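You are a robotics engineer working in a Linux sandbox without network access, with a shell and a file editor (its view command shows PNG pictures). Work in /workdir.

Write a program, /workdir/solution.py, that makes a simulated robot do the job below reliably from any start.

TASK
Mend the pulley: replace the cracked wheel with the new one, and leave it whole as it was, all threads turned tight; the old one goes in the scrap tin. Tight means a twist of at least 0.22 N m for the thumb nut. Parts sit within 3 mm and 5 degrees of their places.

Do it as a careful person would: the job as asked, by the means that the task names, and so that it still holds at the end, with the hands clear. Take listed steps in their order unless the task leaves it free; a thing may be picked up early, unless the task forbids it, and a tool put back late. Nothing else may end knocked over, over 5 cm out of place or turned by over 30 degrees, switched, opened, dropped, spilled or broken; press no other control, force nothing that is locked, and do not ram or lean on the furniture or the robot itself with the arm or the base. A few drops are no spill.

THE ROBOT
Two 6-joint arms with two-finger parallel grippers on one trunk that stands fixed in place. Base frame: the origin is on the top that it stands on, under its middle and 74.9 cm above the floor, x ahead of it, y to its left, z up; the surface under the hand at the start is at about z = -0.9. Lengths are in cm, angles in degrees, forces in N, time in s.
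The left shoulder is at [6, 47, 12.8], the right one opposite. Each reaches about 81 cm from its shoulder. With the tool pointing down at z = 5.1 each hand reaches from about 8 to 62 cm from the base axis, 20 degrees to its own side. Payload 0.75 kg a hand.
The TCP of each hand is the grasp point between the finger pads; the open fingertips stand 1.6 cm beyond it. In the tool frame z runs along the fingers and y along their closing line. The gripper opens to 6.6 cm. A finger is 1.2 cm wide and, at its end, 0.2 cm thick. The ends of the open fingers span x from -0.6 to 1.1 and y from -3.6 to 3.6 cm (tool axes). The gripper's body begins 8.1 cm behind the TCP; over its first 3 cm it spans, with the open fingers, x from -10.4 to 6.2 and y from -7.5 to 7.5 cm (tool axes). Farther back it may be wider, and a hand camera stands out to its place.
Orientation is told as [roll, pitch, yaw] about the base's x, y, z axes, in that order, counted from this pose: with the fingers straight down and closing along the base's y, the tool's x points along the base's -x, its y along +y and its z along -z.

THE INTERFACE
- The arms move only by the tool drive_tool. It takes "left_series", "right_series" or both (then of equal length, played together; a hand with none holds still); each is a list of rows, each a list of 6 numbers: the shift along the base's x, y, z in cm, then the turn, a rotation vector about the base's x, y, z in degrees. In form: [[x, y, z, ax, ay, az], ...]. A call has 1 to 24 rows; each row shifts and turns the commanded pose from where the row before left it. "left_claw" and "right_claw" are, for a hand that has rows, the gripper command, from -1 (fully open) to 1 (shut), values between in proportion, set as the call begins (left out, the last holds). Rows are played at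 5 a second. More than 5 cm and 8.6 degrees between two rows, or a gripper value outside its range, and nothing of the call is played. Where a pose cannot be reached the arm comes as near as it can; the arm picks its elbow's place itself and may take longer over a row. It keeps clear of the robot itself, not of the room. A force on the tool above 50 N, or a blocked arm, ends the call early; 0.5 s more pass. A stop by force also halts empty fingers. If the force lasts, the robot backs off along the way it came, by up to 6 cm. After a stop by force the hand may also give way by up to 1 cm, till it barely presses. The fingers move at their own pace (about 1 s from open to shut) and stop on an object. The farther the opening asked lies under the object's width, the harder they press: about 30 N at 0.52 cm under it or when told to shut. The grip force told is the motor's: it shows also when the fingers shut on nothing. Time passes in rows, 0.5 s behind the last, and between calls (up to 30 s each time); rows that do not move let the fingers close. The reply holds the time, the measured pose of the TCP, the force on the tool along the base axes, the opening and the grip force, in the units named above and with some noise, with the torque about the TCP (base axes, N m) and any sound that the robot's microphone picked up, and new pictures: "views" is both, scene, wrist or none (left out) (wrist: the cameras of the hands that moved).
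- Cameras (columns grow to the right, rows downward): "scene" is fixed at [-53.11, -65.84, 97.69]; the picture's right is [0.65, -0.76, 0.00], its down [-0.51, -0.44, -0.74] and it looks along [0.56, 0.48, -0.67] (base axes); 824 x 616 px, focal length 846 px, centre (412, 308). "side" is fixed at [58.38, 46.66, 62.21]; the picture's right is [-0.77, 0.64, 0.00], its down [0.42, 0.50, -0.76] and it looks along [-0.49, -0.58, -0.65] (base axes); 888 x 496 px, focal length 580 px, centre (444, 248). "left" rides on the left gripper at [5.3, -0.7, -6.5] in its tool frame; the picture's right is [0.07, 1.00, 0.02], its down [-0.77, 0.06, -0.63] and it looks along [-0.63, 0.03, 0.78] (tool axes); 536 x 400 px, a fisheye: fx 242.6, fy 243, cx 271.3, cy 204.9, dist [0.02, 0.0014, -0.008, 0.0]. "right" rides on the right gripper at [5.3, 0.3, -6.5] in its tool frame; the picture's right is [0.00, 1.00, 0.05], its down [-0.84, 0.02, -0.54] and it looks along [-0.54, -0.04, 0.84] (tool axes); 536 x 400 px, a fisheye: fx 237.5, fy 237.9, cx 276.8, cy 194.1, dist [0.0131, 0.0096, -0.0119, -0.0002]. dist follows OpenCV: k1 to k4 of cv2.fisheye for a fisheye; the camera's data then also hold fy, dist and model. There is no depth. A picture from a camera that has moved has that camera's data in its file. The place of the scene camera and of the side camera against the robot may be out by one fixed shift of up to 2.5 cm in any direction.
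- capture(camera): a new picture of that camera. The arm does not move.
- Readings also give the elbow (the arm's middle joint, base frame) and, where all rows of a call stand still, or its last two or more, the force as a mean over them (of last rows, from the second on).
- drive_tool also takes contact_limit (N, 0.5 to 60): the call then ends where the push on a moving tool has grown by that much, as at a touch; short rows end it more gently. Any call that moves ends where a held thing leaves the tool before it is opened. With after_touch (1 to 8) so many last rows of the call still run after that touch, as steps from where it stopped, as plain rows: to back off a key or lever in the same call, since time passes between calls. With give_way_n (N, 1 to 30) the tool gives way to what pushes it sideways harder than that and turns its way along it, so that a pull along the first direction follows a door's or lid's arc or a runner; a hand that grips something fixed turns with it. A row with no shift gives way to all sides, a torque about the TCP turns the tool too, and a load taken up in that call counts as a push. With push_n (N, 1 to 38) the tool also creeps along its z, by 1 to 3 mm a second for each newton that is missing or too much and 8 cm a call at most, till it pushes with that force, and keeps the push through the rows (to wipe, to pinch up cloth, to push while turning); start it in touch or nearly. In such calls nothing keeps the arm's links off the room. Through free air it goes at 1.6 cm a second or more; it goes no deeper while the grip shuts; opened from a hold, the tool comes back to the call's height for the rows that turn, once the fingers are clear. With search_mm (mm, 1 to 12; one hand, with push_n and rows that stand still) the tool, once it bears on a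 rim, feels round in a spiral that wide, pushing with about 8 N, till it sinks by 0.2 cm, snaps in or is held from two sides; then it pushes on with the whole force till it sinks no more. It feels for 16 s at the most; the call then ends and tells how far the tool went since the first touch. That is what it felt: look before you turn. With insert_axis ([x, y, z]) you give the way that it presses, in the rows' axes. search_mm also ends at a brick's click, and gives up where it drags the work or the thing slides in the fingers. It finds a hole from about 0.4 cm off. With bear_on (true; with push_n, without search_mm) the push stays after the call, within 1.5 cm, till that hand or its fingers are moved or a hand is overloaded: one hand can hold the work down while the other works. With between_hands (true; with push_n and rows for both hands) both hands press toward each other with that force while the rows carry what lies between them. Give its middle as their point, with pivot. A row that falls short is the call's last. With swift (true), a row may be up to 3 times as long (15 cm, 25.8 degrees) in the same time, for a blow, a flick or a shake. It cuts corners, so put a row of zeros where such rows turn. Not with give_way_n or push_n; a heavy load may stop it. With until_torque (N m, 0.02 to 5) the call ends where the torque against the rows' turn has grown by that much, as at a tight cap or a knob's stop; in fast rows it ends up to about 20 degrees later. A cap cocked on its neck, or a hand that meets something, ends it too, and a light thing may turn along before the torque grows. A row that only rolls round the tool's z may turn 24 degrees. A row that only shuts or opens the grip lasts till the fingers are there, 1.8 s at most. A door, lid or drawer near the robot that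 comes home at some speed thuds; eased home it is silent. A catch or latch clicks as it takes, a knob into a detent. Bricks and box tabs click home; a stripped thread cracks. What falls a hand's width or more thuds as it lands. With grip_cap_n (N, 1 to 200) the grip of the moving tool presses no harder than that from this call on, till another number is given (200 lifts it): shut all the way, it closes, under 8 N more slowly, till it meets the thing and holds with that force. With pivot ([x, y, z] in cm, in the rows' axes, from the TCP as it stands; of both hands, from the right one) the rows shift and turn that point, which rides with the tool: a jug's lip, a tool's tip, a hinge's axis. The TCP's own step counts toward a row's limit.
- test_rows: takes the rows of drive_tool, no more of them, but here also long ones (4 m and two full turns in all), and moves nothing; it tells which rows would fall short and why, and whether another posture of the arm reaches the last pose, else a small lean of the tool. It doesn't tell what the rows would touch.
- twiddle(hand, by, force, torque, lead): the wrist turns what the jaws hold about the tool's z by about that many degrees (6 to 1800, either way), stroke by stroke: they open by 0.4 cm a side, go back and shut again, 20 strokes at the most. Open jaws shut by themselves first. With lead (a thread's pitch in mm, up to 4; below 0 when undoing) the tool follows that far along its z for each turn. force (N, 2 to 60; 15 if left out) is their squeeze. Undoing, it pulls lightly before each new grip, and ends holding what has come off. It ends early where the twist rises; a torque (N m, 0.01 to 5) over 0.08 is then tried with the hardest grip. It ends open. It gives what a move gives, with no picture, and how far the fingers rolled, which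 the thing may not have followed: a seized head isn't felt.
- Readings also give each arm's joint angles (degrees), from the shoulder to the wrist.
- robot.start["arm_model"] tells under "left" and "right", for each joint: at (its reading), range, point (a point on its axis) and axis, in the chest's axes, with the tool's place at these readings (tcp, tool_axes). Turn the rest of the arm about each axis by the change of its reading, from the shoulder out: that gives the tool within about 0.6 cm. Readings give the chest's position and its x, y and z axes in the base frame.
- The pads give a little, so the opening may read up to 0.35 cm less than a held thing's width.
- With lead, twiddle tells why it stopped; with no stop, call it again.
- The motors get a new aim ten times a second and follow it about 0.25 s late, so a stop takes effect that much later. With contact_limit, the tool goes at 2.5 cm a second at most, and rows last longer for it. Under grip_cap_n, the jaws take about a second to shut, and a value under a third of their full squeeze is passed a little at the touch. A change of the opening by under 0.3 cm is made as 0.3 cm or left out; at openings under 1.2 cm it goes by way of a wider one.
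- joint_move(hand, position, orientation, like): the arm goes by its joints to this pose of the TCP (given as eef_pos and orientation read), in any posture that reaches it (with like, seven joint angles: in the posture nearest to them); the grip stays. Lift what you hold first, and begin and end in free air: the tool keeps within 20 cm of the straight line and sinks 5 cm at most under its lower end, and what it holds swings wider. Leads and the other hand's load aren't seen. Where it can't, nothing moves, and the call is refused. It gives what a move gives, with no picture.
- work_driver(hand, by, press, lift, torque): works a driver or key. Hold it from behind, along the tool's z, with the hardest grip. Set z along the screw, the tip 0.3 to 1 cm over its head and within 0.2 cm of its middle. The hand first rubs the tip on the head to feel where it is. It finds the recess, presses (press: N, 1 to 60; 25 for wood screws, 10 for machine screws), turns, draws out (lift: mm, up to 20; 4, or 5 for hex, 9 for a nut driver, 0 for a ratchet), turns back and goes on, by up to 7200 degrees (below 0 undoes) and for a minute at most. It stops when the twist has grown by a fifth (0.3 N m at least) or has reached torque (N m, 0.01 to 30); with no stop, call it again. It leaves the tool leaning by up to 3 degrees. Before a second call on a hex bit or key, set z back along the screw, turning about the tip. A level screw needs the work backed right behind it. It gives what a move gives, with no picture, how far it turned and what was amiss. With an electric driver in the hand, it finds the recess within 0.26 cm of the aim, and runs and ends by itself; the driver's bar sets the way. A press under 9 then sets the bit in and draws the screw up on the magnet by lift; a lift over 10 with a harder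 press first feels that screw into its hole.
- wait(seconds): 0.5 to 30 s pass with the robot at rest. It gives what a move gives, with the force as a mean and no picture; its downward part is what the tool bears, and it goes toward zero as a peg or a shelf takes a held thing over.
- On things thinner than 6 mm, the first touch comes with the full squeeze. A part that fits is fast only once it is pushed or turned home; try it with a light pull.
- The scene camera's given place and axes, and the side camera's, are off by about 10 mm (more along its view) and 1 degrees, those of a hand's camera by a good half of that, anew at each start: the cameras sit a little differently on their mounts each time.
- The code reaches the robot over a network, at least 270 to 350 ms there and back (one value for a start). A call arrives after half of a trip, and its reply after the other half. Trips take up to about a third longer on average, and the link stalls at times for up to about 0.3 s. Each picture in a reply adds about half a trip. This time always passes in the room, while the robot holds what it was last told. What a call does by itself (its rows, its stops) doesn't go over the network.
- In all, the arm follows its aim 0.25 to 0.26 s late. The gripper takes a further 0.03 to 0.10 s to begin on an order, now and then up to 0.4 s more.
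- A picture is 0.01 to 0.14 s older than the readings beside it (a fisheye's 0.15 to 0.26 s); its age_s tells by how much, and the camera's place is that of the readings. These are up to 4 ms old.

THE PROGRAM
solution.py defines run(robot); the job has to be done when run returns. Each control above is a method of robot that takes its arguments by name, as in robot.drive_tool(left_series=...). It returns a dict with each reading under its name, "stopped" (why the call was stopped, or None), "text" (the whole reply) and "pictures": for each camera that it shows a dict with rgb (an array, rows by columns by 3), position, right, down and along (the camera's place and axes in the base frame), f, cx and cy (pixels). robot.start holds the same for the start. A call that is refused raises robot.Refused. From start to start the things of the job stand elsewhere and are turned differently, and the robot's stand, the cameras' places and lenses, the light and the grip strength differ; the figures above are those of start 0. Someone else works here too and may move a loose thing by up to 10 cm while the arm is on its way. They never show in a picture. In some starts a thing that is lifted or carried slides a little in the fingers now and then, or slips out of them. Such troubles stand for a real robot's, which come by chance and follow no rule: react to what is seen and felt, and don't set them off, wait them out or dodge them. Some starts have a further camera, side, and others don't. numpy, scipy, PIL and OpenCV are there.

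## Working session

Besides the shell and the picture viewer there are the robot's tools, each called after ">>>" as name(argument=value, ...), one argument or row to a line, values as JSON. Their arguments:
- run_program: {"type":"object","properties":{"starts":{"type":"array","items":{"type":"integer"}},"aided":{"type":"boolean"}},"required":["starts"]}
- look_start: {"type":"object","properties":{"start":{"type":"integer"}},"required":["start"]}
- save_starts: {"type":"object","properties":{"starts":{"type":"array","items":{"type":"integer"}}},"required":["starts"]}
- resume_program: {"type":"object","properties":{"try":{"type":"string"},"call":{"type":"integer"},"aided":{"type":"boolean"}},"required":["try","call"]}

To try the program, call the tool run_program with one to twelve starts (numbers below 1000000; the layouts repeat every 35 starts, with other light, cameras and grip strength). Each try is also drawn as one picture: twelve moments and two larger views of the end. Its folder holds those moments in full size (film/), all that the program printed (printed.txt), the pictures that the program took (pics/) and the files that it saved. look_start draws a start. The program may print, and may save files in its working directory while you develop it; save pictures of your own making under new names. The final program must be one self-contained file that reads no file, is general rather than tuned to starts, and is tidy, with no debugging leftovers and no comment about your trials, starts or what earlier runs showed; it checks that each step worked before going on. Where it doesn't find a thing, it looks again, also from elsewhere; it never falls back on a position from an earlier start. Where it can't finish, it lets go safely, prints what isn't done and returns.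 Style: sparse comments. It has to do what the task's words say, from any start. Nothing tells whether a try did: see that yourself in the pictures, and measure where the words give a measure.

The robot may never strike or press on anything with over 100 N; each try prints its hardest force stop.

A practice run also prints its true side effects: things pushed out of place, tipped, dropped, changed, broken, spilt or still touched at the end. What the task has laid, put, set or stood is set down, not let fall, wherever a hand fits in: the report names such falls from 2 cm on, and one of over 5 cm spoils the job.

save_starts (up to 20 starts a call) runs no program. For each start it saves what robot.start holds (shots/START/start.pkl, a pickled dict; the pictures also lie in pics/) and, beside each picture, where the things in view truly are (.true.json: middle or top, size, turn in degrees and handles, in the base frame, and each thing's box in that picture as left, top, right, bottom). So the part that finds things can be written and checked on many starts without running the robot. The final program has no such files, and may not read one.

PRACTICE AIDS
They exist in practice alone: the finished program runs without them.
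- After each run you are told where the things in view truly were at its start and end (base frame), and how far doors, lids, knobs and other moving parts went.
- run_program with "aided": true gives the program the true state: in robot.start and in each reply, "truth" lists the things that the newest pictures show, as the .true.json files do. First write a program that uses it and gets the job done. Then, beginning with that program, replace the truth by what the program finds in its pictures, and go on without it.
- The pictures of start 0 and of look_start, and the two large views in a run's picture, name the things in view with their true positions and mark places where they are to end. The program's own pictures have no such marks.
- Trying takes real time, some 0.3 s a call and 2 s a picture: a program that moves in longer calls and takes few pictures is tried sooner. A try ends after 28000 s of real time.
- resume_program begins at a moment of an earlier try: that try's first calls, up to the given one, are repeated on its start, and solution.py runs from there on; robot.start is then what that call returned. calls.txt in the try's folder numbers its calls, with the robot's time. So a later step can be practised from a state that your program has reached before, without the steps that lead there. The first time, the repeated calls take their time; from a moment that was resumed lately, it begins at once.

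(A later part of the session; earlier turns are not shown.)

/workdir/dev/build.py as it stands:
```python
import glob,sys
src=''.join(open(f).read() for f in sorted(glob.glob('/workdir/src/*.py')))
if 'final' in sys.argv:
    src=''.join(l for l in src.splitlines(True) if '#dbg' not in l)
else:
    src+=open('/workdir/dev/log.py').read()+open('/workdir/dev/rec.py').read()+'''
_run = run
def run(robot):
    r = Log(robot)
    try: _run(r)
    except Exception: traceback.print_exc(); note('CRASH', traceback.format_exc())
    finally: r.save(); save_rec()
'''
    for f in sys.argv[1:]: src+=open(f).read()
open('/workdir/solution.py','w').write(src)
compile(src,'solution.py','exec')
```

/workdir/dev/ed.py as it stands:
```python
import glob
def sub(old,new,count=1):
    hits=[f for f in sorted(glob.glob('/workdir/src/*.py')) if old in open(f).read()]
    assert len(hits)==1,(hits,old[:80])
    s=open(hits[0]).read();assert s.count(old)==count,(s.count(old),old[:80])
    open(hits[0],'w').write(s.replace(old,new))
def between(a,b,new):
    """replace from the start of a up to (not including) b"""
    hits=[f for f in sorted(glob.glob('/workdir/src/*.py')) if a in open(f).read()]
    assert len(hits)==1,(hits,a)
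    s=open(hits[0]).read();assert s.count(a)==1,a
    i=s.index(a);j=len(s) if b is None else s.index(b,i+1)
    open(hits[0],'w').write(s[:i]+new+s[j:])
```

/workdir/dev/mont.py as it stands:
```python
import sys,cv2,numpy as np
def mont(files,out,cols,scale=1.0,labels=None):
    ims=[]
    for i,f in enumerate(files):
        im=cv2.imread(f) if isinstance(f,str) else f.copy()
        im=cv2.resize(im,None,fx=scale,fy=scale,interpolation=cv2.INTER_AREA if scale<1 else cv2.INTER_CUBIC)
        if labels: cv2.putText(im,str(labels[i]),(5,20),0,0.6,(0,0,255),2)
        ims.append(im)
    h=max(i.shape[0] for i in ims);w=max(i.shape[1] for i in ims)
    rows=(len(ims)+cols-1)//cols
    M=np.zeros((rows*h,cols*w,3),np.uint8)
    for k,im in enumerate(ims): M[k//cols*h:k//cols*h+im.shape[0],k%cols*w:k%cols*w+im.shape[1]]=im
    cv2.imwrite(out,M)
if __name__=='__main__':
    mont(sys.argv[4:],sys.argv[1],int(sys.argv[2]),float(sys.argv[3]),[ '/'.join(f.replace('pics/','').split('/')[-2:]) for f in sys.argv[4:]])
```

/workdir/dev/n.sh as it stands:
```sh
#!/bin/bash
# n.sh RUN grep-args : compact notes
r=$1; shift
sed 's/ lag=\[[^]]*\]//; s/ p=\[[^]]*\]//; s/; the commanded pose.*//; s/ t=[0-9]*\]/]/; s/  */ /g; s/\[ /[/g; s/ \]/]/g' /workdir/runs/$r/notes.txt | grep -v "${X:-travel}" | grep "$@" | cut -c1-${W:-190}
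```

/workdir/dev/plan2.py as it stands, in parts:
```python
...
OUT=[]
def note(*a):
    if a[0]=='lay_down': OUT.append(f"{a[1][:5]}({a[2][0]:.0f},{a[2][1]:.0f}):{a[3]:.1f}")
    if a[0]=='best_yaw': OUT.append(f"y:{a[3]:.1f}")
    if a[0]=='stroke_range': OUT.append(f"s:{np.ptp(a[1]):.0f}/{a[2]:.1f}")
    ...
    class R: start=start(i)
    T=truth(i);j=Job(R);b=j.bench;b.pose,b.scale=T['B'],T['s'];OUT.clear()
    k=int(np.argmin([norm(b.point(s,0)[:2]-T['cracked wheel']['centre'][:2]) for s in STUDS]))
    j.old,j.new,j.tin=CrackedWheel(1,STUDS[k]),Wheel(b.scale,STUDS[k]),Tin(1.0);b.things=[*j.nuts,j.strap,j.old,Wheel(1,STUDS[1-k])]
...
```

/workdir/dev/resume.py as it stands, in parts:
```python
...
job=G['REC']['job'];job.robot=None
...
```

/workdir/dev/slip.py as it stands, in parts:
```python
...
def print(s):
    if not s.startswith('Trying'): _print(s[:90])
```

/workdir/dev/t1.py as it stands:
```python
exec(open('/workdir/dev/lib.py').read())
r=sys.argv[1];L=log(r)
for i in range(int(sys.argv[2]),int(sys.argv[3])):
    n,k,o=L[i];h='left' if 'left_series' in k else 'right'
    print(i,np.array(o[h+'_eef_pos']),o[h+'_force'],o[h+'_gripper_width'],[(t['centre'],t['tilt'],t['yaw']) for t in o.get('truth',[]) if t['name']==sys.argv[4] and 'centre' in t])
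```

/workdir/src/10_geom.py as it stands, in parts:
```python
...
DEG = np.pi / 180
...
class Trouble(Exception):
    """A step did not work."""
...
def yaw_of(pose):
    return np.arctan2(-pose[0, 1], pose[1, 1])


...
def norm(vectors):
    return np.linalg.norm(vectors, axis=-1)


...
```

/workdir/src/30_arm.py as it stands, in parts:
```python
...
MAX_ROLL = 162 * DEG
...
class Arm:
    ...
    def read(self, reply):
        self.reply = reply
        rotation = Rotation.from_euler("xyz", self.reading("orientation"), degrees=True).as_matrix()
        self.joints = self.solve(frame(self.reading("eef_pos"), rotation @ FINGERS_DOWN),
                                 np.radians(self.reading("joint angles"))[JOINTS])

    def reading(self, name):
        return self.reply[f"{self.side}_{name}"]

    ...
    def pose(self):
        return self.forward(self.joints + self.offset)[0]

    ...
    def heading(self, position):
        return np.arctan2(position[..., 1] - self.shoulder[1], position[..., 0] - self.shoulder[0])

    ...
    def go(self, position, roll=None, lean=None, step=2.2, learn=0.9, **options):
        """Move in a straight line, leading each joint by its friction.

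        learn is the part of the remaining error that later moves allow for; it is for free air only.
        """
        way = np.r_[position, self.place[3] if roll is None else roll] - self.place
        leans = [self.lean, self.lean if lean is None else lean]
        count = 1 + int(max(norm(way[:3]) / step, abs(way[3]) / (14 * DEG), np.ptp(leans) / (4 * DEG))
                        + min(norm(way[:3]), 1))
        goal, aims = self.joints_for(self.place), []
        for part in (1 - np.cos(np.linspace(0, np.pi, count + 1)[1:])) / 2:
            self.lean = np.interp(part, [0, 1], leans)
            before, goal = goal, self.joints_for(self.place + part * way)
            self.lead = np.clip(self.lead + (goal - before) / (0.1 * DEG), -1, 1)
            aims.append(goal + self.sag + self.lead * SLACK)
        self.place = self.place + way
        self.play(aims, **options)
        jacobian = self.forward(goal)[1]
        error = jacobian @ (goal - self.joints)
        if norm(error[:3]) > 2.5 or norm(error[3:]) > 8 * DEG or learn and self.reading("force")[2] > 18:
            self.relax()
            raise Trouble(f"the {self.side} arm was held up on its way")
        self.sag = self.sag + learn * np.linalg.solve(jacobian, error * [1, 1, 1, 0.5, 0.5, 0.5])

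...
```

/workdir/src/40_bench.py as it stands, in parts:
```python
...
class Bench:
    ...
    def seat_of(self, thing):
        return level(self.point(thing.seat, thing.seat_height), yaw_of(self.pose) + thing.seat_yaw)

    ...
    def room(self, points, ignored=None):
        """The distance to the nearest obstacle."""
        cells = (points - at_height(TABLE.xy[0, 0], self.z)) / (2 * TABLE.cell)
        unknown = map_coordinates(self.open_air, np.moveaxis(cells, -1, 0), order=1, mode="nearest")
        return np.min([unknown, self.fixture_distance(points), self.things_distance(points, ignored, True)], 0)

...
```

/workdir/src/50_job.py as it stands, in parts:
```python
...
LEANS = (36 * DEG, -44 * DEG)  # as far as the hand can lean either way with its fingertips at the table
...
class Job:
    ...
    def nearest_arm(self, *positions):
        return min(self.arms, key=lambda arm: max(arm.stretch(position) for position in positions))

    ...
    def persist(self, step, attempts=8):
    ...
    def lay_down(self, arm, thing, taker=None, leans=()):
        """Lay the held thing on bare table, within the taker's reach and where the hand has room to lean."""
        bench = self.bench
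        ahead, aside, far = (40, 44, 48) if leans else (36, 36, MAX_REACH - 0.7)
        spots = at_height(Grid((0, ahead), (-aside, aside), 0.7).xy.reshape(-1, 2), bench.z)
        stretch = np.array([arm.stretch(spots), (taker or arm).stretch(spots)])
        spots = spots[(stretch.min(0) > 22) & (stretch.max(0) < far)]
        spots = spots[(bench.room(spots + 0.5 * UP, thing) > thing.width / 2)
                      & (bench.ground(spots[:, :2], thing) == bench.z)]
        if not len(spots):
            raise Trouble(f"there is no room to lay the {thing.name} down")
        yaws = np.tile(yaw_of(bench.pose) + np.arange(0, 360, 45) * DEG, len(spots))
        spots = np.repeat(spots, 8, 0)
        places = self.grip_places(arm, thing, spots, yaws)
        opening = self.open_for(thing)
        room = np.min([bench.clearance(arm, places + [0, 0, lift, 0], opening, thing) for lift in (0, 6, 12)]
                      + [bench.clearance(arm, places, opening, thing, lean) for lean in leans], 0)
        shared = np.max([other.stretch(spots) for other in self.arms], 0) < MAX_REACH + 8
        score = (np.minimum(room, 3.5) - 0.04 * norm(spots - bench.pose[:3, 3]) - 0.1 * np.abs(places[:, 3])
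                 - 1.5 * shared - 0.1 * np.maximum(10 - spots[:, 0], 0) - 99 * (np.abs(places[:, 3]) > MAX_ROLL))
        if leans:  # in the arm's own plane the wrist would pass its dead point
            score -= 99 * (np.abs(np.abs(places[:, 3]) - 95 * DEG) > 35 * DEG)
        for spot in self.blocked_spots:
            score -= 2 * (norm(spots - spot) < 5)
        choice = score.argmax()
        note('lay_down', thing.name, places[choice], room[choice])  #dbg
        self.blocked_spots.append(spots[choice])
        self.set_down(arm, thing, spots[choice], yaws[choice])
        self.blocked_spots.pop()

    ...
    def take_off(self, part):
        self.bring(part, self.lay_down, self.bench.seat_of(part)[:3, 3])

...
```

```bash
cd /workdir && python - <<'E'
exec(open('dev/ed.py').read())
sub('''        yaws = np.tile(yaw_of(bench.pose) + np.arange(0, 360, 45) * DEG, len(spots))
        spots = np.repeat(spots, 8, 0)
''','''        if leans:  # across the arm's own plane, in which the wrist would pass its dead point
            yaws = arm.heading(spots)[:, None] + np.radians([-125, -105, -85, -65, 65, 85, 105, 125])
        else:
            yaws = np.tile(yaw_of(bench.pose) + np.arange(0, 360, 45) * DEG, len(spots))
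        spots, yaws = np.repeat(spots, 8, 0), yaws.ravel()
''')
sub('''        if leans:  # in the arm's own plane the wrist would pass its dead point
            score -= 99 * (np.abs(np.abs(places[:, 3]) - 95 * DEG) > 35 * DEG)
''','')
E
grep -h "lay_down" runs/02[0-3]*/notes.txt | grep -v INJ | awk '{print $NF}' | sort -g | head -20 | tr '\n' ' '; grep -h "lay_down" runs/02[0-3]*/notes.txt | wc -l; grep -h "flip" runs/0[12]*/notes.txt | sed 's/  */ /g' | cut -c1-200 | head -40
```

```text
-0.80 -0.79 -0.79 -0.35 0.77 0.82 1.11 1.29 1.30 1.56 1.77 1.90 2.21 2.23 2.24 2.27 2.55 2.70 2.73 2.75 125
[105 t=218] flip [ 0.01 -0.06 0.78] p=[ 33.21 -29.28 0.67] roll=-86.0 lag=[ 0.03 0.97 0.23 -0.25 -0.2 -0.3 ] F=[-2.8, -2.8, 10.7] Tz=0.12 w=4.64 g=0.2 [([18.5, 4.8, 6.8], -97.0, 0), ([32.0, -29.0, -0.
[116 t=236] flipped [0.1 0.06 1.81] p=[ 33.3 -29.16 1.71] roll=-85.2 lag=[-0.2 -0.08 -0.18 0.25 -0.08 -0.29] F=[-1.8, -0.8, -3.7] Tz=0.0 w=4.6 g=0.0 [([18.5, 4.8, 6.8], -97.0, 0), ([32.7, -28.8, 0.6],
[123 t=248] flip [ 0.15 -0.08 1.55] p=[ 33.34 -29.29 1.45] roll=-85.3 lag=[-0.19 0.63 0.69 0.37 -0.12 -0.79] F=[1.0, 1.5, 3.8] Tz=0.01 w=4.6 g=0.0 [([18.5, 4.8, 6.8], -97.0, 0), ([32.7, -28.8, 0.6], 3
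[136 t=268] flipped [0.15 0.1 1.09] p=[ 33.35 -29.11 0.99] roll=-84.6 lag=[-0.03 -0.07 0.04 0.08 -0.02 0.44] F=[0.5, 1.3, -2.5] Tz=0.03 w=4.64 g=0.0 [([18.5, 4.8, 6.8], -97.0, 0), ([32.6, -29.4, -0.1]
[184 t=338] flip [-0.04 -0.02 0.9 ] p=[ 33.37 -29.1 0.67] roll=-85.3 lag=[-0.11 1.11 0.34 -0.07 -0.48 -0.49] F=[-3.0, -2.4, 9.4] Tz=0.05 w=4.64 g=0.5 [([18.5, 4.8, 6.8], -97.0, 0), ([32.6, -29.2, -0.1
[196 t=356] flipped [0.09 0.04 1.54] p=[ 33.5 -29.04 1.31] roll=-84.5 lag=[ 0.05 -0.03 -0.1 -0.08 -0.14 0.26] F=[-1.1, -1.0, -1.7] Tz=-0.09 w=4.64 g=0.1 [([18.5, 4.8, 6.8], -97.0, 0), ([32.5, -29.1, 0
[203 t=369] flip [ 0.02 -0.05 1.5 ] p=[ 33.42 -29.13 1.27] roll=-84.6 lag=[-0.18 0.44 0.65 0.2 -0.39 -0.54] F=[2.1, 0.7, 4.6] Tz=-0.01 w=4.64 g=0.2 [([18.5, 4.8, 6.8], -97.0, 0), ([32.5, -29.1, 0.6], 
[216 t=388] flipped [0.26 0.11 1.07] p=[ 33.67 -28.97 0.84] roll=-83.7 lag=[ 0.29 -0. 0.15 -0.12 -0.01 0.84] F=[-1.8, -1.4, -2.5] Tz=-0.01 w=4.64 g=0.0 [([18.5, 4.8, 6.8], -97.0, 0), ([32.8, -29.0, -0
[395 t=665] flip [-0.22 -0.07 0.88] p=[20.48 25.35 1.53] roll=-124.9 lag=[ 0.18 2.09 0.14 -0.88 0.31 2.21] F=[-5.3, 4.2, 21.4] Tz=0.16 w=4.32 g=3.1 [([30.3, 10.3, 0.5], -119.0, 0), ([20.4, 25.2, 0.5],
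[93 t=194] flip [-0.04 0.05 0.62] p=[31.11 31.31 0.89] roll=84.2 lag=[-0.17 0.94 0.06 -0.11 0.31 -0.24] F=[1.6, 0.6, 2.3] Tz=0.01 w=4.69 g=0.1 [([14.6, 12.0, 7.3], -84.0, 0), ([31.8, 30.9, 0.2], 26.0,
[106 t=214] flipped [ 0.09 -0.06 1.14] p=[31.24 31.2 1.41] roll=83.4 lag=[-0.15 -0.37 0.25 0.09 -0.18 0.2 ] F=[0.4, -1.8, -4.7] Tz=0.01 w=4.69 g=0.1 [([14.6, 12.0, 7.3], -84.0, 0), ([31.4, 30.8, 1.0],
[113 t=227] flip [-0.04 0.08 1.54] p=[31.11 31.34 1.81] roll=83.9 lag=[-0.17 0.76 0.25 0.12 0.06 -0.7 ] F=[0.2, -1.2, 2.4] Tz=-0.03 w=4.69 g=0.1 [([14.6, 12.0, 7.3], -84.0, 0), ([31.4, 30.8, 1.0], -38
[126 t=248] flipped [ 0.1 -0.08 1.12] p=[31.25 31.18 1.39] roll=82.9 lag=[-0.19 -0.27 0.15 0.09 -0.29 0.22] F=[0.0, -1.3, -3.1] Tz=0.08 w=4.72 g=0.1 []
[174 t=322] flip [-0.01 0.09 0.79] p=[31. 31.48 0.71] roll=84.1 lag=[-0.05 0.91 0.46 0.17 -0.48 -0.52] F=[-2.0, 1.7, 8.8] Tz=-0.01 w=4.72 g=1.4 [([14.6, 12.0, 7.3], -84.0, 0), ([31.6, 30.8, 0.2], -33.
[185 t=340] flipped [0.15 0.04 1.84] p=[31.17 31.42 1.76] roll=83.6 lag=[-0.25 -0.29 -0.03 0.51 -0.33 -0.68] F=[-0.3, -1.4, -3.7] Tz=0.07 w=4.69 g=0.0 [([14.6, 12.0, 7.3], -84.0, 0), ([29.3, 28.2, 0.2
[192 t=353] flip [-0.02 0.04 1.57] p=[31. 31.43 1.49] roll=84.0 lag=[-0.27 0.71 0.42 0.24 -0.09 -1. ] F=[0.7, -0.5, 4.2] Tz=-0.03 w=4.69 g=0.1 [([14.6, 12.0, 7.3], -84.0, 0), ([29.3, 28.2, 0.2], -59.0
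[98 t=205] flip [-0.1 0.08 0.72] p=[ 20.72 -25.45 0.97] roll=120.7 lag=[ 0.01 1.17 0.39 -0.25 -0.17 1.25] F=[-4.4, -3.8, 15.3] Tz=-0.18 w=4.28 g=1.0 [([20.9, -25.7, 0.0], 120.0, 0), ([10.9, -6.2, 6.1]
[109 t=224] flipped [-0.06 0.14 1.81] p=[ 20.77 -25.39 2.05] roll=119.3 lag=[-0.24 -0.41 0.29 -0.08 -0.18 -0.27] F=[4.9, 2.3, -3.6] Tz=0.06 w=4.25 g=0.1 [([20.8, -26.0, 0.6], 83.0, 90), ([10.9, -6.2, 
[116 t=237] flip [-0.08 0. 1.42] p=[ 20.74 -25.53 1.66] roll=119.8 lag=[ 0.1 0.83 0.4 -0.23 -0.13 0.83] F=[-0.6, 1.6, 3.8] Tz=-0.04 w=4.25 g=0.0 [([20.8, -26.0, 0.6], 83.0, 90), ([10.9, -6.2, 6.1], 84
[128 t=257] flipped [-0.13 0.14 1.45] p=[ 20.69 -25.39 1.69] roll=118.3 lag=[-0.31 -0.33 0.38 -0.17 -0.4 -0.63] F=[5.1, 3.0, -2.7] Tz=0.02 w=4.28 g=0.1 [([20.1, -25.9, 0.0], 40.0, 180), ([10.9, -6.2, 
[175 t=332] flip [-0.1 0.07 1.02] p=[ 20.86 -25.45 0.97] roll=120.1 lag=[-0.11 1.4 0.45 -0.43 -0.56 0.9 ] F=[-9.0, -0.7, 18.5] Tz=-0.46 w=4.32 g=2.8 []
[185 t=349] flipped [-0.2 -0.07 1.91] p=[ 20.76 -25.58 1.87] roll=119.0 lag=[-0.3 -0.6 0.54 0.1 -0.37 -0.94] F=[3.5, 2.2, -2.8] Tz=0.06 w=4.25 g=0.1 [([23.4, -26.2, 0.0], 8.0, 0), ([10.9, -6.2, 6.1], 
[192 t=362] flip [-0.12 -0.05 1.39] p=[ 20.84 -25.57 1.35] roll=119.7 lag=[-0.03 0.83 0.22 0. -0.11 0.57] F=[-1.6, -0.1, 3.9] Tz=0.02 w=4.25 g=0.0 [([23.4, -26.2, 0.0], 8.0, 0), ([10.9, -6.2, 6.1], 84
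[100 t=208] flip [-0.11 -0.4 0.79] p=[31.34 34.69 0.45] roll=-107.1 lag=[-0.51 1.09 0.39 0.03 -0.02 0.18] F=[-4.2, 0.4, 12.3] Tz=-0.45 w=4.63 g=0.1 [([13.0, 14.8, 6.7], -85.0, 0), ([32.6, 35.5, -0.1],
[110 t=225] flipped [-0.03 0.04 2.09] p=[31.42 35.14 1.76] roll=-106.5 lag=[-0.01 -0.12 0.13 0. -0.14 -0.08] F=[3.1, -0.1, -1.5] Tz=-0.06 w=4.61 g=0.1 [([13.0, 14.8, 6.7], -85.0, 0), ([32.8, 35.2, 0.6
[117 t=238] flip [-0.04 -0.17 1.56] p=[31.41 34.92 1.23] roll=-106.6 lag=[-0.06 0.56 0.66 -0.24 -0.32 0.76] F=[0.2, -1.6, 3.7] Tz=0.05 w=4.61 g=0.1 [([13.0, 14.8, 6.7], -85.0, 0), ([32.8, 35.2, 0.6], 
[130 t=258] flipped [0.09 0.01 1.2 ] p=[31.54 35.1 0.87] roll=-106.2 lag=[ 0.1 -0.17 0.22 0.01 -0.52 0.1 ] F=[-6.0, 0.5, -0.2] Tz=0.0 w=4.63 g=0.1 []
[177 t=332] flip [-0.02 -0.34 0.95] p=[31.33 34.83 0.4 ] roll=-106.1 lag=[-0.22 1.25 0.51 -0.16 -0.11 0.63] F=[-2.3, -2.8, 11.7] Tz=0.18 w=4.63 g=0.1 [([13.0, 14.8, 6.7], -85.0, 0), ([32.2, 35.2, -0.1
[188 t=351] flipped [0.07 0.03 1.86] p=[31.41 35.2 1.3 ] roll=-105.4 lag=[-0.01 -0.15 0.15 -0.03 -0.12 -0.41] F=[3.2, 1.0, -4.0] Tz=-0.03 w=4.61 g=0.1 [([13.0, 14.8, 6.7], -85.0, 0), ([34.0, 37.3, -0.
[195 t=364] flip [-0.01 -0.22 1.61] p=[31.33 34.95 1.06] roll=-105.6 lag=[ 0.08 0.74 0.73 -0.49 -0.18 0.95] F=[0.7, -1.2, 2.7] Tz=-0.02 w=4.61 g=0.0 [([13.0, 14.8, 6.7], -85.0, 0), ([34.0, 37.3, -0.1]
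[110 t=233] flip [ 0.08 -0.03 0.7 ] p=[ 13.04 -21.05 1.92] roll=-79.9 lag=[-0.11 0.66 0.74 0.28 -0.68 -0.59] F=[1.1, -0.4, 6.7] Tz=0.0 w=4.32 g=0.1 [([18.0, 7.4, 7.1], -94.0, 0), ([11.7, -21.4, 0.8], 
[123 t=253] flipped [0.08 0.13 1.15] p=[ 13.04 -20.89 2.37] roll=-79.4 lag=[-0.12 -0.19 -0.09 0.27 -0.04 -0.24] F=[-1.0, 1.3, -4.6] Tz=-0.04 w=4.41 g=0.0 [([18.0, 7.4, 7.1], -94.0, 0), ([11.8, -21.4, 
[130 t=266] flip [-0.07 0.01 1.45] p=[ 12.89 -21.01 2.67] roll=-80.0 lag=[-0.34 0.67 0.44 -0.02 -0.21 -0.71] F=[1.4, 2.0, 3.5] Tz=0.03 w=4.41 g=0.0 [([18.0, 7.4, 7.1], -94.0, 0), ([11.8, -21.4, 1.4], 
[145 t=288] flipped [0.01 0.04 0.8 ] p=[ 12.97 -20.99 2.02] roll=-78.8 lag=[-0.15 0.03 0.06 0. -0.42 0.53] F=[-0.9, 1.9, -5.8] Tz=-0.08 w=4.38 g=0.1 []
[192 t=359] flip [0.14 0.04 0.84] p=[ 13.1 -20.99 1.92] roll=-80.3 lag=[ 0. 0.98 0.68 0.11 -0.62 -0.58] F=[1.2, -0.1, 8.0] Tz=-0.02 w=4.38 g=0.0 [([18.0, 7.4, 7.1], -94.0, 0), ([12.0, -21.6, 0.8], 35.
[205 t=379] flipped [-0.05 0.33 1.3 ] p=[ 12.91 -20.69 2.38] roll=-80.2 lag=[-0.1 -0.08 0.12 -0.06 -0.13 -0.04] F=[1.5, -4.0, -2.8] Tz=0.09 w=4.41 g=0.1 [([18.0, 7.4, 7.1], -94.0, 0), ([8.8, -21.4, 0.
[212 t=392] flip [0.03 0.09 1.55] p=[ 12.99 -20.93 2.64] roll=-80.3 lag=[-0.52 0.54 1.05 0.56 -0.74 -1.69] F=[1.2, 1.4, 3.5] Tz=0.0 w=4.41 g=0.1 [([18.0, 7.4, 7.1], -94.0, 0), ([8.8, -21.4, 0.8], 119.
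[99 t=201] flip [0.1 0.1 1.25] p=[28.27 31.97 1.34] roll=129.8 lag=[-0.24 1.47 0.54 1.01 -0.05 -1.67] F=[-1.0, 5.1, 11.9] Tz=-0.11 w=4.52 g=0.7 [([16.8, 17.4, 6.9], -84.0, 0), ([28.5, 31.5, 0.3], 48.0
[107 t=216] flipped [-0.07 0.05 2.53] p=[28.1 31.92 2.62] roll=128.9 lag=[ 0.14 -0.48 0.47 -0.11 -0.56 0.89] F=[2.0, -3.1, -1.8] Tz=0.03 w=4.52 g=0.1 [([16.8, 17.4, 6.9], -84.0, 0), ([28.5, 31.5, 1.0]
[114 t=229] flip [0.14 0.1 1.62] p=[28.31 31.97 1.71] roll=129.4 lag=[-0.28 1.16 0.54 0.66 0.16 -1.44] F=[2.8, 0.1, 4.1] Tz=-0.02 w=4.52 g=0.1 [([16.8, 17.4, 6.9], -84.0, 0), ([28.5, 31.5, 1.0], 6.0, 
```

```bash
cd /workdir && python - <<'E'
exec(open('dev/ed.py').read())
sub('''        note('lay_down', thing.name, places[choice], room[choice])  #dbg
''','''        note('lay_down', thing.name, places[choice], room[choice])  #dbg
        if leans and room[choice] < 0:
            raise Trouble(f"there is no room to turn the {thing.name} over")
''')
sub('''        score = (np.minimum(room, 3.5) - 0.04 * norm(spots - bench.pose[:3, 3]) - 0.1 * np.abs(places[:, 3])
                 - 1.5 * shared - 0.1 * np.maximum(10 - spots[:, 0], 0) - 99 * (np.abs(places[:, 3]) > MAX_ROLL))
''','''        rolls = np.abs(places[:, 3])
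        score = (np.minimum(room, 3.5) + 3 * np.minimum(room, 1) - 0.04 * norm(spots - bench.pose[:3, 3])
                 - 1.5 * shared - 0.1 * np.maximum(10 - spots[:, 0], 0) - 0.1 * rolls - 99 * (rolls > MAX_ROLL))
''')
sub('self.reading("force")[2] > 18','self.reading("force")[2] > 15')
E
python dev/build.py && cat dev/lib.py | head -30 && cat > dev/plan3.py <<'E'
s=open('/workdir/dev/plan2.py').read()
s=s[:s.index("    OUT.clear()\n    for nut")]+'''    OUT.append('|')
    for nut in j.nuts:
        a=j.nearest_arm(b.seat_of(nut)[:3,3]);p=nut.pose;t=time.time()
        try: j.lay_down(a,nut,leans=LEANS)
        except Trouble as e: OUT.append('NO')
        nut.pose=p
    print(i,*OUT,round(time.time()-t,1))
'''
import time
exec(s)
E
python dev/plan3.py
```

```text
import os;os.environ["OPENBLAS_NUM_THREADS"]="1"
import glob,json,pickle,sys,time
sys.path.insert(0,'/workdir/dev')
for _f in sorted(glob.glob('/workdir/src/*.py')): exec(compile(open(_f).read(),_f,'exec'))
from mont import mont
np.set_printoptions(precision=2,suppress=True,linewidth=200)
def truth(i):
    T={}
    for j in (i%35,i%35+35):
      for f in glob.glob(f'/workdir/shots/{j}/pics/*.true.json'):
        for t in json.load(open(f))['things']:
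            if 'centre' not in t:
                T.setdefault(t['name'],dict(t,centre=t['top']));continue
            n=t['name']
            if n=='wheel': n='new' if t['centre'][2]<2 else 'good'
            T[n]=t
    T['s']=T['pulley strap']['size'][0]/13.2;T['z0']=T['new']['foot_top_z'][0]
    T['B']=level([*T['pulley strap']['centre'][:2],T['z0']],(T['pulley strap']['yaw']%180)*DEG)
    return T
def start(i): return pickle.load(open(f'/workdir/shots/{i}/start.pkl','rb'))
def bgr(x): return np.clip(x[...,::-1],0,255).astype(np.uint8).copy()
def note(*a): pass
import functools
@functools.lru_cache(1)
def log(run): return pickle.load(open(f'/workdir/runs/{run}/log.pkl','rb'))
def runs(pat): return sorted(f.split('/')[-2] for f in glob.glob(f'/workdir/runs/{pat}/rec.pkl'))
def fits(run,kind='fits',**k):
    F=[f for f in pickle.load(open(f'/workdir/runs/{run}/rec.pkl','rb'))[kind] if all(f[a]==b for a,b in k.items())]
    for f in F:
        o=log(run)[f['pic'][0]][2];f.update(run=run,rgb=o['pictures'][f['pic'][1]]['rgb'],truth=o.get('truth'))
0 s:324/2.0 thumb(26,-25):3.7 s:324/2.0 thumb(17,19):3.6 strap(26,21):3.7 | thumb(34,-32):3.6 thumb(13,25):3.3 2.8
1 s:324/1.7 thumb(30,12):3.8 s:324/1.7 thumb(15,21):3.5 strap(31,20):3.6 | thumb(28,36):3.7 thumb(18,27):3.5 2.6
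2 s:324/2.1 thumb(18,27):3.8 s:324/2.1 thumb(27,26):3.5 strap(28,35):3.8 | thumb(36,42):3.6 thumb(36,42):3.6 2.0
3 s:324/1.8 thumb(24,25):3.6 s:324/1.8 thumb(22,31):3.7 strap(2,16):2.0 | thumb(25,36):0.7 thumb(23,32):0.8 1.0
4 s:324/1.7 thumb(20,-14):4.1 s:324/1.7 thumb(13,21):3.5 strap(21,24):3.7 | thumb(14,-24):3.5 thumb(10,25):3.1 1.8
5 s:324/2.0 thumb(19,29):3.6 s:324/2.0 thumb(24,21):3.6 strap(26,34):3.5 | thumb(38,44):3.9 thumb(38,44):3.9 1.7
6 s:324/1.8 thumb(31,-11):3.9 s:324/1.8 thumb(32,11):3.7 strap(23,23):3.7 | thumb(28,-42):3.6 thumb(34,9):3.7 2.7
7 s:324/1.9 thumb(27,24):3.3 s:324/1.9 thumb(30,15):3.4 strap(25,33):3.5 | thumb(27,41):3.0 thumb(28,42):2.5 1.8
8 s:324/2.0 thumb(27,13):3.5 s:324/2.0 thumb(27,21):3.6 strap(28,29):3.5 | thumb(34,39):3.5 thumb(34,39):3.5 2.1
9 s:324/1.7 thumb(20,28):3.5 s:324/1.7 thumb(26,22):3.5 strap(27,35):3.6 | thumb(21,31):1.6 thumb(30,43):1.0 1.5
10 s:324/2.2 thumb(32,10):3.6 s:324/2.2 thumb(32,18):3.7 strap(29,28):3.5 | thumb(33,41):3.7 thumb(33,41):3.7 2.2
11 s:324/2.1 thumb(24,30):3.7 s:324/2.1 thumb(31,29):3.9 strap(5,24):3.3 | thumb(29,41):3.5 thumb(35,36):3.8 1.7
12 s:324/1.8 thumb(27,13):3.6 s:324/1.8 thumb(15,27):3.5 strap(22,30):2.5 | thumb(28,43):1.3 thumb(17,28):0.9 1.4
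13 s:324/1.9 thumb(11,26):3.5 s:324/1.9 thumb(20,25):3.6 strap(26,31):3.7 | thumb(32,44):3.7 thumb(32,44):3.7 2.0
14 s:324/2.0 thumb(31,11):3.8 s:324/2.0 thumb(29,21):3.5 strap(29,31):3.5 | thumb(37,43):3.4 thumb(37,43):3.4 2.0
15 s:324/2.0 thumb(27,-29):3.6 s:324/2.0 thumb(11,18):3.5 strap(33,-35):3.6 | thumb(29,-43):3.0 thumb(15,23):3.9 3.0
16 s:324/1.8 thumb(32,-11):3.7 s:324/1.8 thumb(32,-18):3.6 strap(33,-26):3.9 | thumb(30,-43):3.6 thumb(30,-43):3.6 2.1
17 s:324/1.8 thumb(29,-12):3.5 s:324/1.8 thumb(15,18):3.6 strap(24,20):3.5 | thumb(36,-25):3.7 thumb(11,25):3.4 2.6
18 s:324/1.8 thumb(12,-24):3.6 s:324/1.8 thumb(28,14):3.5 strap(21,24):3.6 | thumb(28,-36):3.7 thumb(34,26):3.5 2.7
19 s:324/2.0 thumb(31,-17):3.9 s:324/2.0 thumb(13,21):3.5 strap(22,25):3.8 | thumb(39,-23):3.7 thumb(29,41):3.7 2.1
20 s:324/1.7 thumb(23,-16):3.9 s:222/1.0 thumb(22,-23):3.6 strap(32,-13):3.7 | thumb(28,-34):3.6 thumb(28,-29):3.6 2.3
21 s:324/1.7 thumb(26,13):3.4 s:324/1.7 thumb(14,26):3.6 strap(22,30):3.7 | thumb(32,43):3.8 thumb(32,43):3.8 1.7
22 s:324/1.9 thumb(15,-16):3.7 s:324/1.9 thumb(29,12):3.5 strap(22,25):3.7 | thumb(40,-32):3.5 thumb(32,30):3.5 2.5
23 s:324/1.9 thumb(29,-15):3.5 s:324/1.9 thumb(30,-23):3.7 strap(26,-30):3.5 | thumb(40,-18):3.5 thumb(40,-22):3.7 2.3
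24 s:324/2.1 thumb(29,-12):4.0 s:324/2.1 thumb(13,16):3.6 strap(28,-22):3.5 | thumb(35,-9):3.5 thumb(35,9):4.0 3.1
25 s:324/2.2 thumb(27,14):3.5 s:324/2.2 thumb(28,23):3.5 strap(34,9):3.6 | thumb(28,37):3.5 thumb(32,28):3.9 2.2
26 s:324/1.7 thumb(11,22):3.6 s:324/1.7 thumb(19,26):3.7 strap(3,23):3.4 | thumb(28,44):3.7 thumb(28,44):3.7 1.9
27 s:324/2.2 thumb(27,-16):3.5 s:324/2.2 thumb(18,19):3.5 strap(28,-36):3.9 | thumb(30,-43):2.8 thumb(15,24):3.8 2.9
28 s:324/1.7 thumb(28,-12):4.0 s:324/1.7 thumb(13,-22):3.7 strap(21,-24):3.6 | thumb(32,-10):3.6 thumb(38,-12):3.5 2.9
29 s:324/2.1 thumb(24,29):3.5 s:324/2.1 thumb(29,21):3.6 strap(36,31):3.6 | thumb(29,44):3.6 thumb(29,44):3.3 2.1
30 s:324/1.9 thumb(18,28):3.7 s:324/1.9 thumb(8,25):3.8 strap(3,16):2.6 | thumb(28,44):3.6 thumb(28,44):3.6 1.6
31 s:324/2.1 thumb(20,-16):3.5 s:324/2.1 thumb(14,21):3.5 strap(20,29):3.7 | thumb(23,-22):3.6 thumb(28,44):3.6 2.0
32 s:324/2.2 thumb(27,19):3.6 s:324/2.2 thumb(29,13):3.4 strap(26,31):3.8 | thumb(27,38):2.7 thumb(39,44):3.1 1.9
33 s:324/1.8 thumb(31,-11):3.6 s:324/1.8 thumb(32,-18):3.8 strap(23,-27):3.7 | thumb(36,-10):3.5 thumb(39,-17):3.7 2.7
34 s:324/2.1 thumb(26,14):3.4 s:324/2.1 thumb(27,23):3.6 strap(23,32):3.6 | thumb(34,44):3.5 thumb(34,44):3.5 1.8
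```

```bash
cd /workdir && W=220 dev/n.sh 023_start148 -n "" | sed -n 20,70p
```

```text
20:[23] brownness [0.71 0.23]
21:[23] recognise scrap tin 0.70 1.00 [0. -25.6 -0.61] [0.15 -25.45 -0.6] 89.84
22:[23] recognise new wheel 1.00 0.83 [14.8 -20. -0.61] [14.85 -20.15 -0.6] -0.00
23:[23] STEP take the first nut off
24:[23] stroke_range [-162. 162.] 1.99
25:[26] bearings 0.95 [-0.1 0.19 0.05 -0.55 -0.43 -0.08]
26:[26] nut_height 1.00 [0. -0.01 0.01] [([13.5, 12.8, 7.5], -84.0, 0), ([14.5, 3.7, 7.5], -84.0, 0)]
27:[38] shut_on_nut [0.05 -0.03 -0.05] roll=-162.0 F=[0.0, -1.7, 1.1] Tz=-0.23 w=2.94 g=33.0 
28:[39] turn_nut 324.00 [-0.07 -0.06 -0.11] roll=161.8 F=[0.4, 0.4, -2.4] Tz=-0.12 w=2.94 g=32.9 [([13.5, 12.8, 7.5], -84.0, 0), ([14.5, 3.7, 7.6], -118.0, 0)]
29:[42] shut_on_nut [0.04 0.06 -0.1] roll=-161.7 F=[-1.6, 7.6, -0.7] Tz=0.08 w=3.01 g=32.4 
30:[43] turn_nut 324.00 [-0.02 0.05 -0.15] roll=161.7 F=[-0.2, 5.1, -7.1] Tz=-0.11 w=3.01 g=33.2 [([13.5, 12.8, 7.5], -84.0, 0), ([14.5, 3.7, 7.8], -154.0, 0)]
31:[46] shut_on_nut [0.06 -0. -0.05] roll=-161.7 F=[0.1, -0.4, 0.2] Tz=0.13 w=3.01 g=33.0 
32:[47] turn_nut 324.00 [-0.05 -0.09 -0.1] roll=161.6 F=[1.2, -3.1, -4.2] Tz=-0.12 w=2.94 g=32.7 [([13.5, 12.8, 7.5], -84.0, 0), ([14.5, 3.7, 7.9], 164.0, 0)]
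33:[50] shut_on_nut [0.01 0.06 -0.12] roll=-161.5 F=[-0.8, -0.4, 0.1] Tz=0.13 w=2.94 g=32.9 
34:[51] turn_nut 324.00 [-0.03 0.05 -0.17] roll=161.5 F=[0.8, -3.6, -0.7] Tz=-0.1 w=2.94 g=32.7 [([13.5, 12.8, 7.5], -84.0, 0), ([14.5, 3.7, 8.0], 127.0, 0)]
35:[52] pull 0.10 roll=162.0 F=[0.3, 4.5, -17.3] Tz=-0.11 w=2.94 g=33.5 
36:[56] shut_on_nut [0.06 -0.03 -0.05] roll=-161.6 F=[0.8, -3.0, -0.1] Tz=0.12 w=2.94 g=33.2 
37:[57] turn_nut 324.00 [-0.05 -0.04 -0.12] roll=161.6 F=[0.4, 1.9, -6.8] Tz=-0.1 w=2.94 g=33.0 [([13.5, 12.8, 7.5], -84.0, 0), ([14.5, 3.7, 8.1], 93.0, 0)]
38:[58] pull 0.03 roll=162.2 F=[-0.9, 0.4, -17.8] Tz=-0.01 w=2.94 g=33.3 
39:[62] shut_on_nut [0.1 -0.06 -0.02] roll=-161.7 F=[0.4, -6.3, 0.0] Tz=0.11 w=2.98 g=32.8 
40:[63] turn_nut 324.00 [-0.09 -0.06 -0.09] roll=161.5 F=[0.6, 0.8, -4.1] Tz=-0.11 w=2.94 g=33.1 [([13.5, 12.8, 7.5], -84.0, 0), ([14.5, 3.8, 8.2], 59.0, 1)]
41:[64] pull 0.72 roll=162.0 F=[0.0, -0.1, -5.1] Tz=-0.13 w=2.94 g=32.7 
42:[66] grasp thumb nut 0.87 [-0.04 -0.09 2.06] [-0.25 -0. 2.12] [1.7 -0.12] 0.02
43:[66] grasp thumb nut 0.87 [-0.25 -0. 2.12] [-0.17 -0.01 2.05] [0.02 -0.15] 0.01
44:[66] lay_down thumb nut [26.47 13.11 1.44 0.34] 3.72
45:[70] TROUBLE slip
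46:[72] best_yaw thumb nut [26.62 12.89 1.54 -0.] 3.28
47:[75] recognise thumb nut 1.00 0.98 [28.58 13.46 -0.61] [28.49 13.44 -0.61] 0.00
48:[75] best_yaw thumb nut [28.53 13.37 1.54 -0.07] 4.86
49:[78] recognise thumb nut 1.00 0.95 [28.39 13.64 -0.61] [28.52 13.52 -0.61] 0.00
50:[80] close_on thumb nut [0.7 0.97] [28.52 13.52 -0.61] [-0.18 0.18 -0.09 0. -0. 0.]
51:[91] down [-0.07 -0.03 -0.01] roll=-3.7 F=[1.5, -0.5, 2.2] Tz=0.04 w=4.59 g=0.0 
52:[92] shut [-0. -0. -0.02] 3.07 roll=-3.9 F=[-1.0, 1.7, -0.5] Tz=0.01 w=2.98 g=33.2 
53:[94] grasp thumb nut 0.67 [0.07 0. 2.13] [0.11 0.01 2.2] [1.21 0.] -0.00
54:[94] grasp thumb nut 0.65 [0.11 0.01 2.2] [0.15 0.01 2.16] [0.02 0.03] 0.01
55:[94] lay_down thumb nut [29.5 26.41 1.55 1.6] 3.84
56:[96] grasp thumb nut 0.63 [0.15 0.01 2.16] [0.11 0.01 2.21] [1.12 0.08] -0.01
57:[96] grasp thumb nut 0.62 [0.11 0.01 2.21] [0.15 0.01 2.17] [0.02 0.06] -0.01
58:[108] set_down thumb nut -0.17 roll=91.8 F=[-0.7, 0.5, 10.3] Tz=0.02 w=2.98 g=33.1 
59:[120] flip [-0.04 0.03 0.73] roll=92.0 F=[-0.1, 0.3, 6.0] Tz=0.03 w=4.62 g=0.4 [([13.5, 12.8, 7.5], -84.0, 0), ([31.1, 25.7, 0.7], 45.0, 180)]
60:[131] flipped [-0.02 0.02 1.69] roll=91.9 F=[-1.0, 2.2, -1.4] Tz=0.09 w=4.59 g=0.0 [([13.5, 12.8, 7.5], -84.0, 0), ([29.4, 22.4, 0.7], -94.0, 0)]
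61:[137] flip [0.04 0.06 1.57] roll=91.9 F=[0.8, 0.8, 3.1] Tz=0.03 w=4.59 g=0.0 [([13.5, 12.8, 7.5], -84.0, 0), ([29.4, 22.4, 0.7], -94.0, 0)]
62:[140] best_yaw thumb nut [29.52 26.01 1.4 0.03] 4.06
63:[143] recognise thumb nut 1.00 1.00 [28.16 22.67 -0.61] [28.14 22.61 -0.6] -0.00
64:[143] best_yaw thumb nut [28.2 22.55 1.55 -0.04] 5.66
65:[146] recognise thumb nut 1.00 1.00 [28.04 22.51 -0.61] [28.17 22.6 -0.6] 0.00
66:[148] close_on thumb nut [1. 0.68] [28.17 22.6 -0.6] [-0.3 0.25 -0.01 -0. -0. 0.]
67:[159] down [-0.03 -0.01 -0.04] roll=-2.2 F=[0.6, -0.6, 2.9] Tz=0.07 w=4.59 g=0.0 
68:[160] shut [-0.05 0.09 -0.04] 3.07 roll=-2.3 F=[-1.4, 1.5, 0.6] Tz=-0.09 w=2.94 g=33.2 
69:[161] STOPPED stopped in row 8 (left hand): the held thing left the tool
70:[161] TROUBLE stopped in row 8 (left hand): the held thing left the tool
```

```bash
cd /workdir && W=220 dev/n.sh 023_start148 -n "" | sed -n 71,76p; cat > dev/e5.py <<'E'

def experiment(job):
    for t in job.bench.things: t.on_rim = False
    job.persist(lambda: job.take_off(job.nuts[0]))
E
python dev/resume.py 023_start148 163 dev/e5.py; sed -n 160,167p runs/023_start148/calls.txt | cut -c1-150
```

```text
71:[164] best_yaw thumb nut [27.94 22.72 1.54 -0.04] 5.45
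72:[167] recognise thumb nut 0.96 0.32 [26.29 20.58 -0.61] [26.86 20.74 -0.6] -0.00
73:[167] best_yaw thumb nut [26.34 20.52 1.54 0.04] 3.90
74:[170] recognise thumb nut 0.80 0.23 [26.49 20.48 -0.61] [26.64 20.98 -0.61] 0.00
75:[172] close_on thumb nut [0.28 0.28] [26.49 20.48 -0.61] [0.24 0.4 -0.11 -0. -0. 0.]
76:[172] TROUBLE the thumb nut is not seen under the hand
311812
160 291.1 s drive_tool
161 293.8 s drive_tool
162 295.3 s drive_tool
163 296.9 s drive_tool
164 298.7 s drive_tool
165 300.2 s drive_tool
166 301.5 s drive_tool
167 302.7 s drive_tool
```

>>> resume_program(
  try="023_start148",
  call=163,
  aided=true,
)

```text
start 148: the program ran to its end; ended at 376 s after 53 calls; force stops 0; side effects: none; picture: runs/024_start148/film.png
truly, at the start (base frame, cm): wheel middle [13.5, 12.8, 4.7], turned -84.0 degrees; wheel middle [16.1, -21.0, 0.6], turned 107.0 degrees; pulley strap middle [14.0, 8.3, 6.2], turned -84.0 degrees; thumb nut middle [13.5, 12.8, 7.5], turned -84.0 degrees; thumb nut middle [14.5, 3.7, 7.5], turned -84.0 degrees; cracked wheel middle [14.5, 3.7, 4.7], turned -84.0 degrees; scrap tin top [1.6, -25.8, 0.2], turned 90.0 degrees; leaflet middle [46.0, 2.4, 12.7], turned -100.0 degrees; scrap tin middle [1.6, -25.8, 1.2], turned 90.0 degrees
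truly, at the end (base frame, cm): wheel middle [13.5, 12.8, 4.7], turned -84.0 degrees; wheel middle [16.1, -21.0, 0.6], turned 107.0 degrees; pulley strap middle [14.0, 8.3, 6.2], turned -84.0 degrees; thumb nut middle [13.5, 12.8, 7.5], turned -84.0 degrees; thumb nut middle [25.4, 16.7, 0.7], turned -25.0 degrees; cracked wheel middle [14.5, 3.7, 4.7], turned -84.0 degrees; scrap tin top [1.6, -25.8, 0.2], turned 90.0 degrees; leaflet middle [46.0, 2.4, 12.7], turned -100.0 degrees; scrap tin middle [1.6, -25.8, 1.2], turned 90.0 degrees
```

```bash
cd /workdir && W=220 dev/n.sh 024_start148 "" ; python dev/t1.py 024_start148 0 30 "thumb nut" | cut -c1-150; cat dev/recog.py
```

```text
[1] best_yaw thumb nut [27.94 22.72 1.54 -0.04] 5.45
[4] standing thumb nut 0.94 0.81 [26.42 20.55 -0.61] -35.00
[4] best_yaw thumb nut [26.46 20.48 1.54 -0.05] 3.85
[7] standing thumb nut 0.97 0.79 [26.38 20.58 -0.61] -35.00
[14] topple roll=1.0 F=[3.2, -6.0, -2.8] Tz=0.0 w=0.0 g=24.0 [([13.5, 12.8, 7.5], -84.0, 0), ([29.7, 22.7, 0.7], -81.0, 0)]
[15] best_yaw thumb nut [26.42 20.51 1.54 -0.05] 3.82
[18] recognise thumb nut 1.00 1.00 [28.38 22.88 -0.61] [28.4 22.86 -0.61] -0.00
[18] best_yaw thumb nut [28.45 22.79 1.54 -0.05] 5.72
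[21] recognise thumb nut 1.00 1.00 [28.3 22.76 -0.61] [28.39 22.88 -0.61] 0.00
[23] close_on thumb nut [1. 0.7] [28.39 22.88 -0.61] [-0.27 0.24 -0.01 -0. -0. -0.]
[34] down [0. -0.08 -0.09] roll=-2.7 F=[1.2, -0.5, 2.6] Tz=-0.1 w=4.59 g=0.1 
[35] shut [-0.05 0.05 -0.1] 3.07 roll=-2.8 F=[-0.3, 1.3, 0.1] Tz=-0.05 w=3.01 g=32.4 
[37] grasp thumb nut 0.92 [0.01 -0. 2.05] [0.18 -0.01 2.02] [1.41 -0.01] 0.02
[37] grasp thumb nut 0.92 [0.18 -0.01 2.02] [0.25 -0.01 1.96] [0.01 0.01] 0.01
[37] lay_down thumb nut [24.04 17.24 1.35 1.13] 3.79
[39] grasp thumb nut 0.88 [0.25 -0.01 1.96] [0.2 -0.01 2.] [1.24 0.02] 0.02
[39] grasp thumb nut 0.87 [0.2 -0.01 2.] [0.26 -0.01 1.95] [0.01 0.02] 0.01
[50] set_down thumb nut 0.08 roll=64.7 F=[0.9, -2.8, 9.7] Tz=0.08 w=3.01 g=32.5 
0 [ 20.13 -35.72  24.58] [-1.4, 0.0, -0.5] 6.6 [([13.5, 12.8, 7.5], 0, -84.0), ([27.7, 20.3, 1.4], 90, -37.0)]
1 [29.4  21.41 14.84] [-0.9, -1.1, -4.6] 1.49 [([13.5, 12.8, 7.5], 0, -84.0), ([27.7, 20.3, 1.4], 90, -37.0)]
2 [29.37 21.45 14.77] [0.0, -2.1, 2.3] 6.6 [([13.5, 12.8, 7.5], 0, -84.0), ([27.7, 20.3, 1.4], 90, -37.0)]
3 [29.15 21.68 14.49] [5.5, -5.5, 1.4] 6.6 [([13.5, 12.8, 7.5], 0, -84.0), ([27.7, 20.3, 1.4], 90, -37.0)]
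4 [29.14 21.68 14.48] [3.6, -4.6, 0.7] 6.6 [([13.5, 12.8, 7.5], 0, -84.0), ([27.7, 20.3, 1.4], 90, -37.0)]
5 [29.18 21.64 14.46] [0.0, -1.5, 1.1] 6.6 [([13.5, 12.8, 7.5], 0, -84.0), ([27.7, 20.3, 1.4], 90, -37.0)]
6 [27.71 19.53 13.98] [-3.4, 5.8, -2.6] 6.6 [([13.5, 12.8, 7.5], 0, -84.0), ([27.7, 20.3, 1.4], 90, -37.0)]
7 [27.73 19.52 14.01] [-4.7, 5.3, -2.1] 6.6 [([13.5, 12.8, 7.5], 0, -84.0), ([27.7, 20.3, 1.4], 90, -37.0)]
8 [26.5  17.67  5.91] [2.1, 0.0, 2.3] 0.0 [([13.5, 12.8, 7.5], 0, -84.0), ([27.7, 20.3, 1.4], 90, -37.0)]
9 [26.4  17.41  5.45] [2.2, 0.8, 2.7] 0.0 [([13.5, 12.8, 7.5], 0, -84.0), ([27.7, 20.3, 1.4], 90, -37.0)]
10 [26.34 17.3   5.09] [1.6, -0.4, 2.4] 0.0 [([13.5, 12.8, 7.5], 0, -84.0), ([27.7, 20.3, 1.4], 90, -37.0)]
11 [26.16 17.3   4.8 ] [1.2, 0.5, 3.4] 0.0 [([13.5, 12.8, 7.5], 0, -84.0), ([27.7, 20.3, 1.4], 90, -37.0)]
12 [26.21 17.22  4.44] [0.4, -0.2, 2.7] 0.0 [([13.5, 12.8, 7.5], 0, -84.0), ([27.7, 20.3, 1.4], 90, -37.0)]
13 [26.16 17.13  4.19] [1.5, 0.1, 3.1] 0.0 [([13.5, 12.8, 7.5], 0, -84.0), ([27.7, 20.3, 1.4], 90, -37.0)]
14 [27.93 19.6   4.29] [3.2, -6.0, -2.8] 0.0 [([13.5, 12.8, 7.5], 0, -84.0), ([29.7, 22.7, 0.7], 0, -81.0)]
15 [27.84 19.88 14.43] [-1.2, -0.6, -4.8] 0.0 [([13.5, 12.8, 7.5], 0, -84.0), ([29.7, 22.7, 0.7], 0, -81.0)]
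16 [27.86 19.82 14.51] [0.2, -1.3, 0.0] 4.71 [([13.5, 12.8, 7.5], 0, -84.0), ([29.7, 22.7, 0.7], 0, -81.0)]
17 [27.63 19.54 14.25] [-4.5, 5.7, -1.9] 6.6 [([13.5, 12.8, 7.5], 0, -84.0), ([29.7, 22.7, 0.7], 0, -81.0)]
18 [27.59 19.51 14.24] [-3.3, 4.6, -1.7] 6.6 [([13.5, 12.8, 7.5], 0, -84.0), ([29.7, 22.7, 0.7], 0, -81.0)]
19 [27.55 19.4  14.24] [1.5, -0.2, -0.2] 6.6 [([13.5, 12.8, 7.5], 0, -84.0), ([29.7, 22.7, 0.7], 0, -81.0)]
20 [29.53 21.8  14.42] [4.6, -7.2, 1.7] 6.6 [([13.5, 12.8, 7.5], 0, -84.0), ([29.7, 22.7, 0.7], 0, -81.0)]
21 [29.52 21.8  14.42] [4.9, -7.2, 2.0] 6.6 [([13.5, 12.8, 7.5], 0, -84.0), ([29.7, 22.7, 0.7], 0, -81.0)]
22 [30.03 22.    5.68] [0.5, -2.0, 3.8] 4.59 [([13.5, 12.8, 7.5], 0, -84.0), ([29.7, 22.7, 0.7], 0, -81.0)]
23 [30.03 22.    5.66] [0.2, -1.4, 2.8] 4.59 [([13.5, 12.8, 7.5], 0, -84.0), ([29.7, 22.7, 0.7], 0, -81.0)]
24 [29.77 22.12  5.5 ] [5.3, -5.4, -2.0] 4.59 [([13.5, 12.8, 7.5], 0, -84.0), ([29.7, 22.7, 0.7], 0, -81.0)]
25 [29.67 22.28  4.71] [0.8, 0.6, 3.2] 4.59 [([13.5, 12.8, 7.5], 0, -84.0), ([29.7, 22.7, 0.7], 0, -81.0)]
26 [29.62 22.17  4.41] [-0.6, 1.7, 1.9] 4.59 [([13.5, 12.8, 7.5], 0, -84.0), ([29.7, 22.7, 0.7], 0, -81.0)]
27 [29.72 21.93  4.24] [1.5, 0.5, 2.9] 4.59 [([13.5, 12.8, 7.5], 0, -84.0), ([29.7, 22.7, 0.7], 0, -81.0)]
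28 [29.6  21.94  3.92] [0.8, -0.1, 2.5] 4.59 [([13.5, 12.8, 7.5], 0, -84.0), ([29.7, 22.7, 0.7], 0, -81.0)]
29 [29.46 21.92  3.56] [0.7, -0.2, 4.1] 4.59 [([13.5, 12.8, 7.5], 0, -84.0), ([29.7, 22.7, 0.7], 0, -81.0)]
exec(open('/workdir/dev/lib.py').read())
import re
N={'new wheel':'wheel','strap':'pulley strap'};out=[]
for r in sum([runs(p) for p in sys.argv[1:]],[]):
    L=log(r)
    for l in open(f'/workdir/runs/{r}/notes.txt'):
        m=re.match(r'\[(\d+) t=\d+\] recognise ([a-z ]+) ([\d.]+) ([\d.]+) \[(.*?)\] \[(.*?)\]',l)
        if m:
            c=int(m[1]);p=np.array(m[6].split(),float);n=N.get(m[2],m[2])
            d=min([norm(np.array(t.get('centre',t.get('top')))[:2]-p[:2]) for i in {c,c-1,c-2,min(c+3,len(L)-1),*(range(c) if c<30 else [])} for t in L[i][2].get('truth',[]) if t['name']==n]+[99])
            out.append((m[2],float(m[3]),float(m[4]),round(d,1),r,c))
for n in sorted({o[0] for o in out}):
    O=[o for o in out if o[0]==n];T=sorted([o for o in O if o[3]<2],key=lambda o:o[1]+o[2]);F=sorted([o for o in O if o[3]>=2],key=lambda o:-o[1]-o[2])
    print(n,len(T),len(F));print('  true',*[f'{o[1]}/{o[2]} {o[4][:3]}_{o[4][9:]}:{o[5]};' for o in T[:6]]);print('  false',*[f'{o[1]}/{o[2]} d={o[3]} {o[4][:3]}_{o[4][9:]}:{o[5]};' for o in F[:6]])
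```

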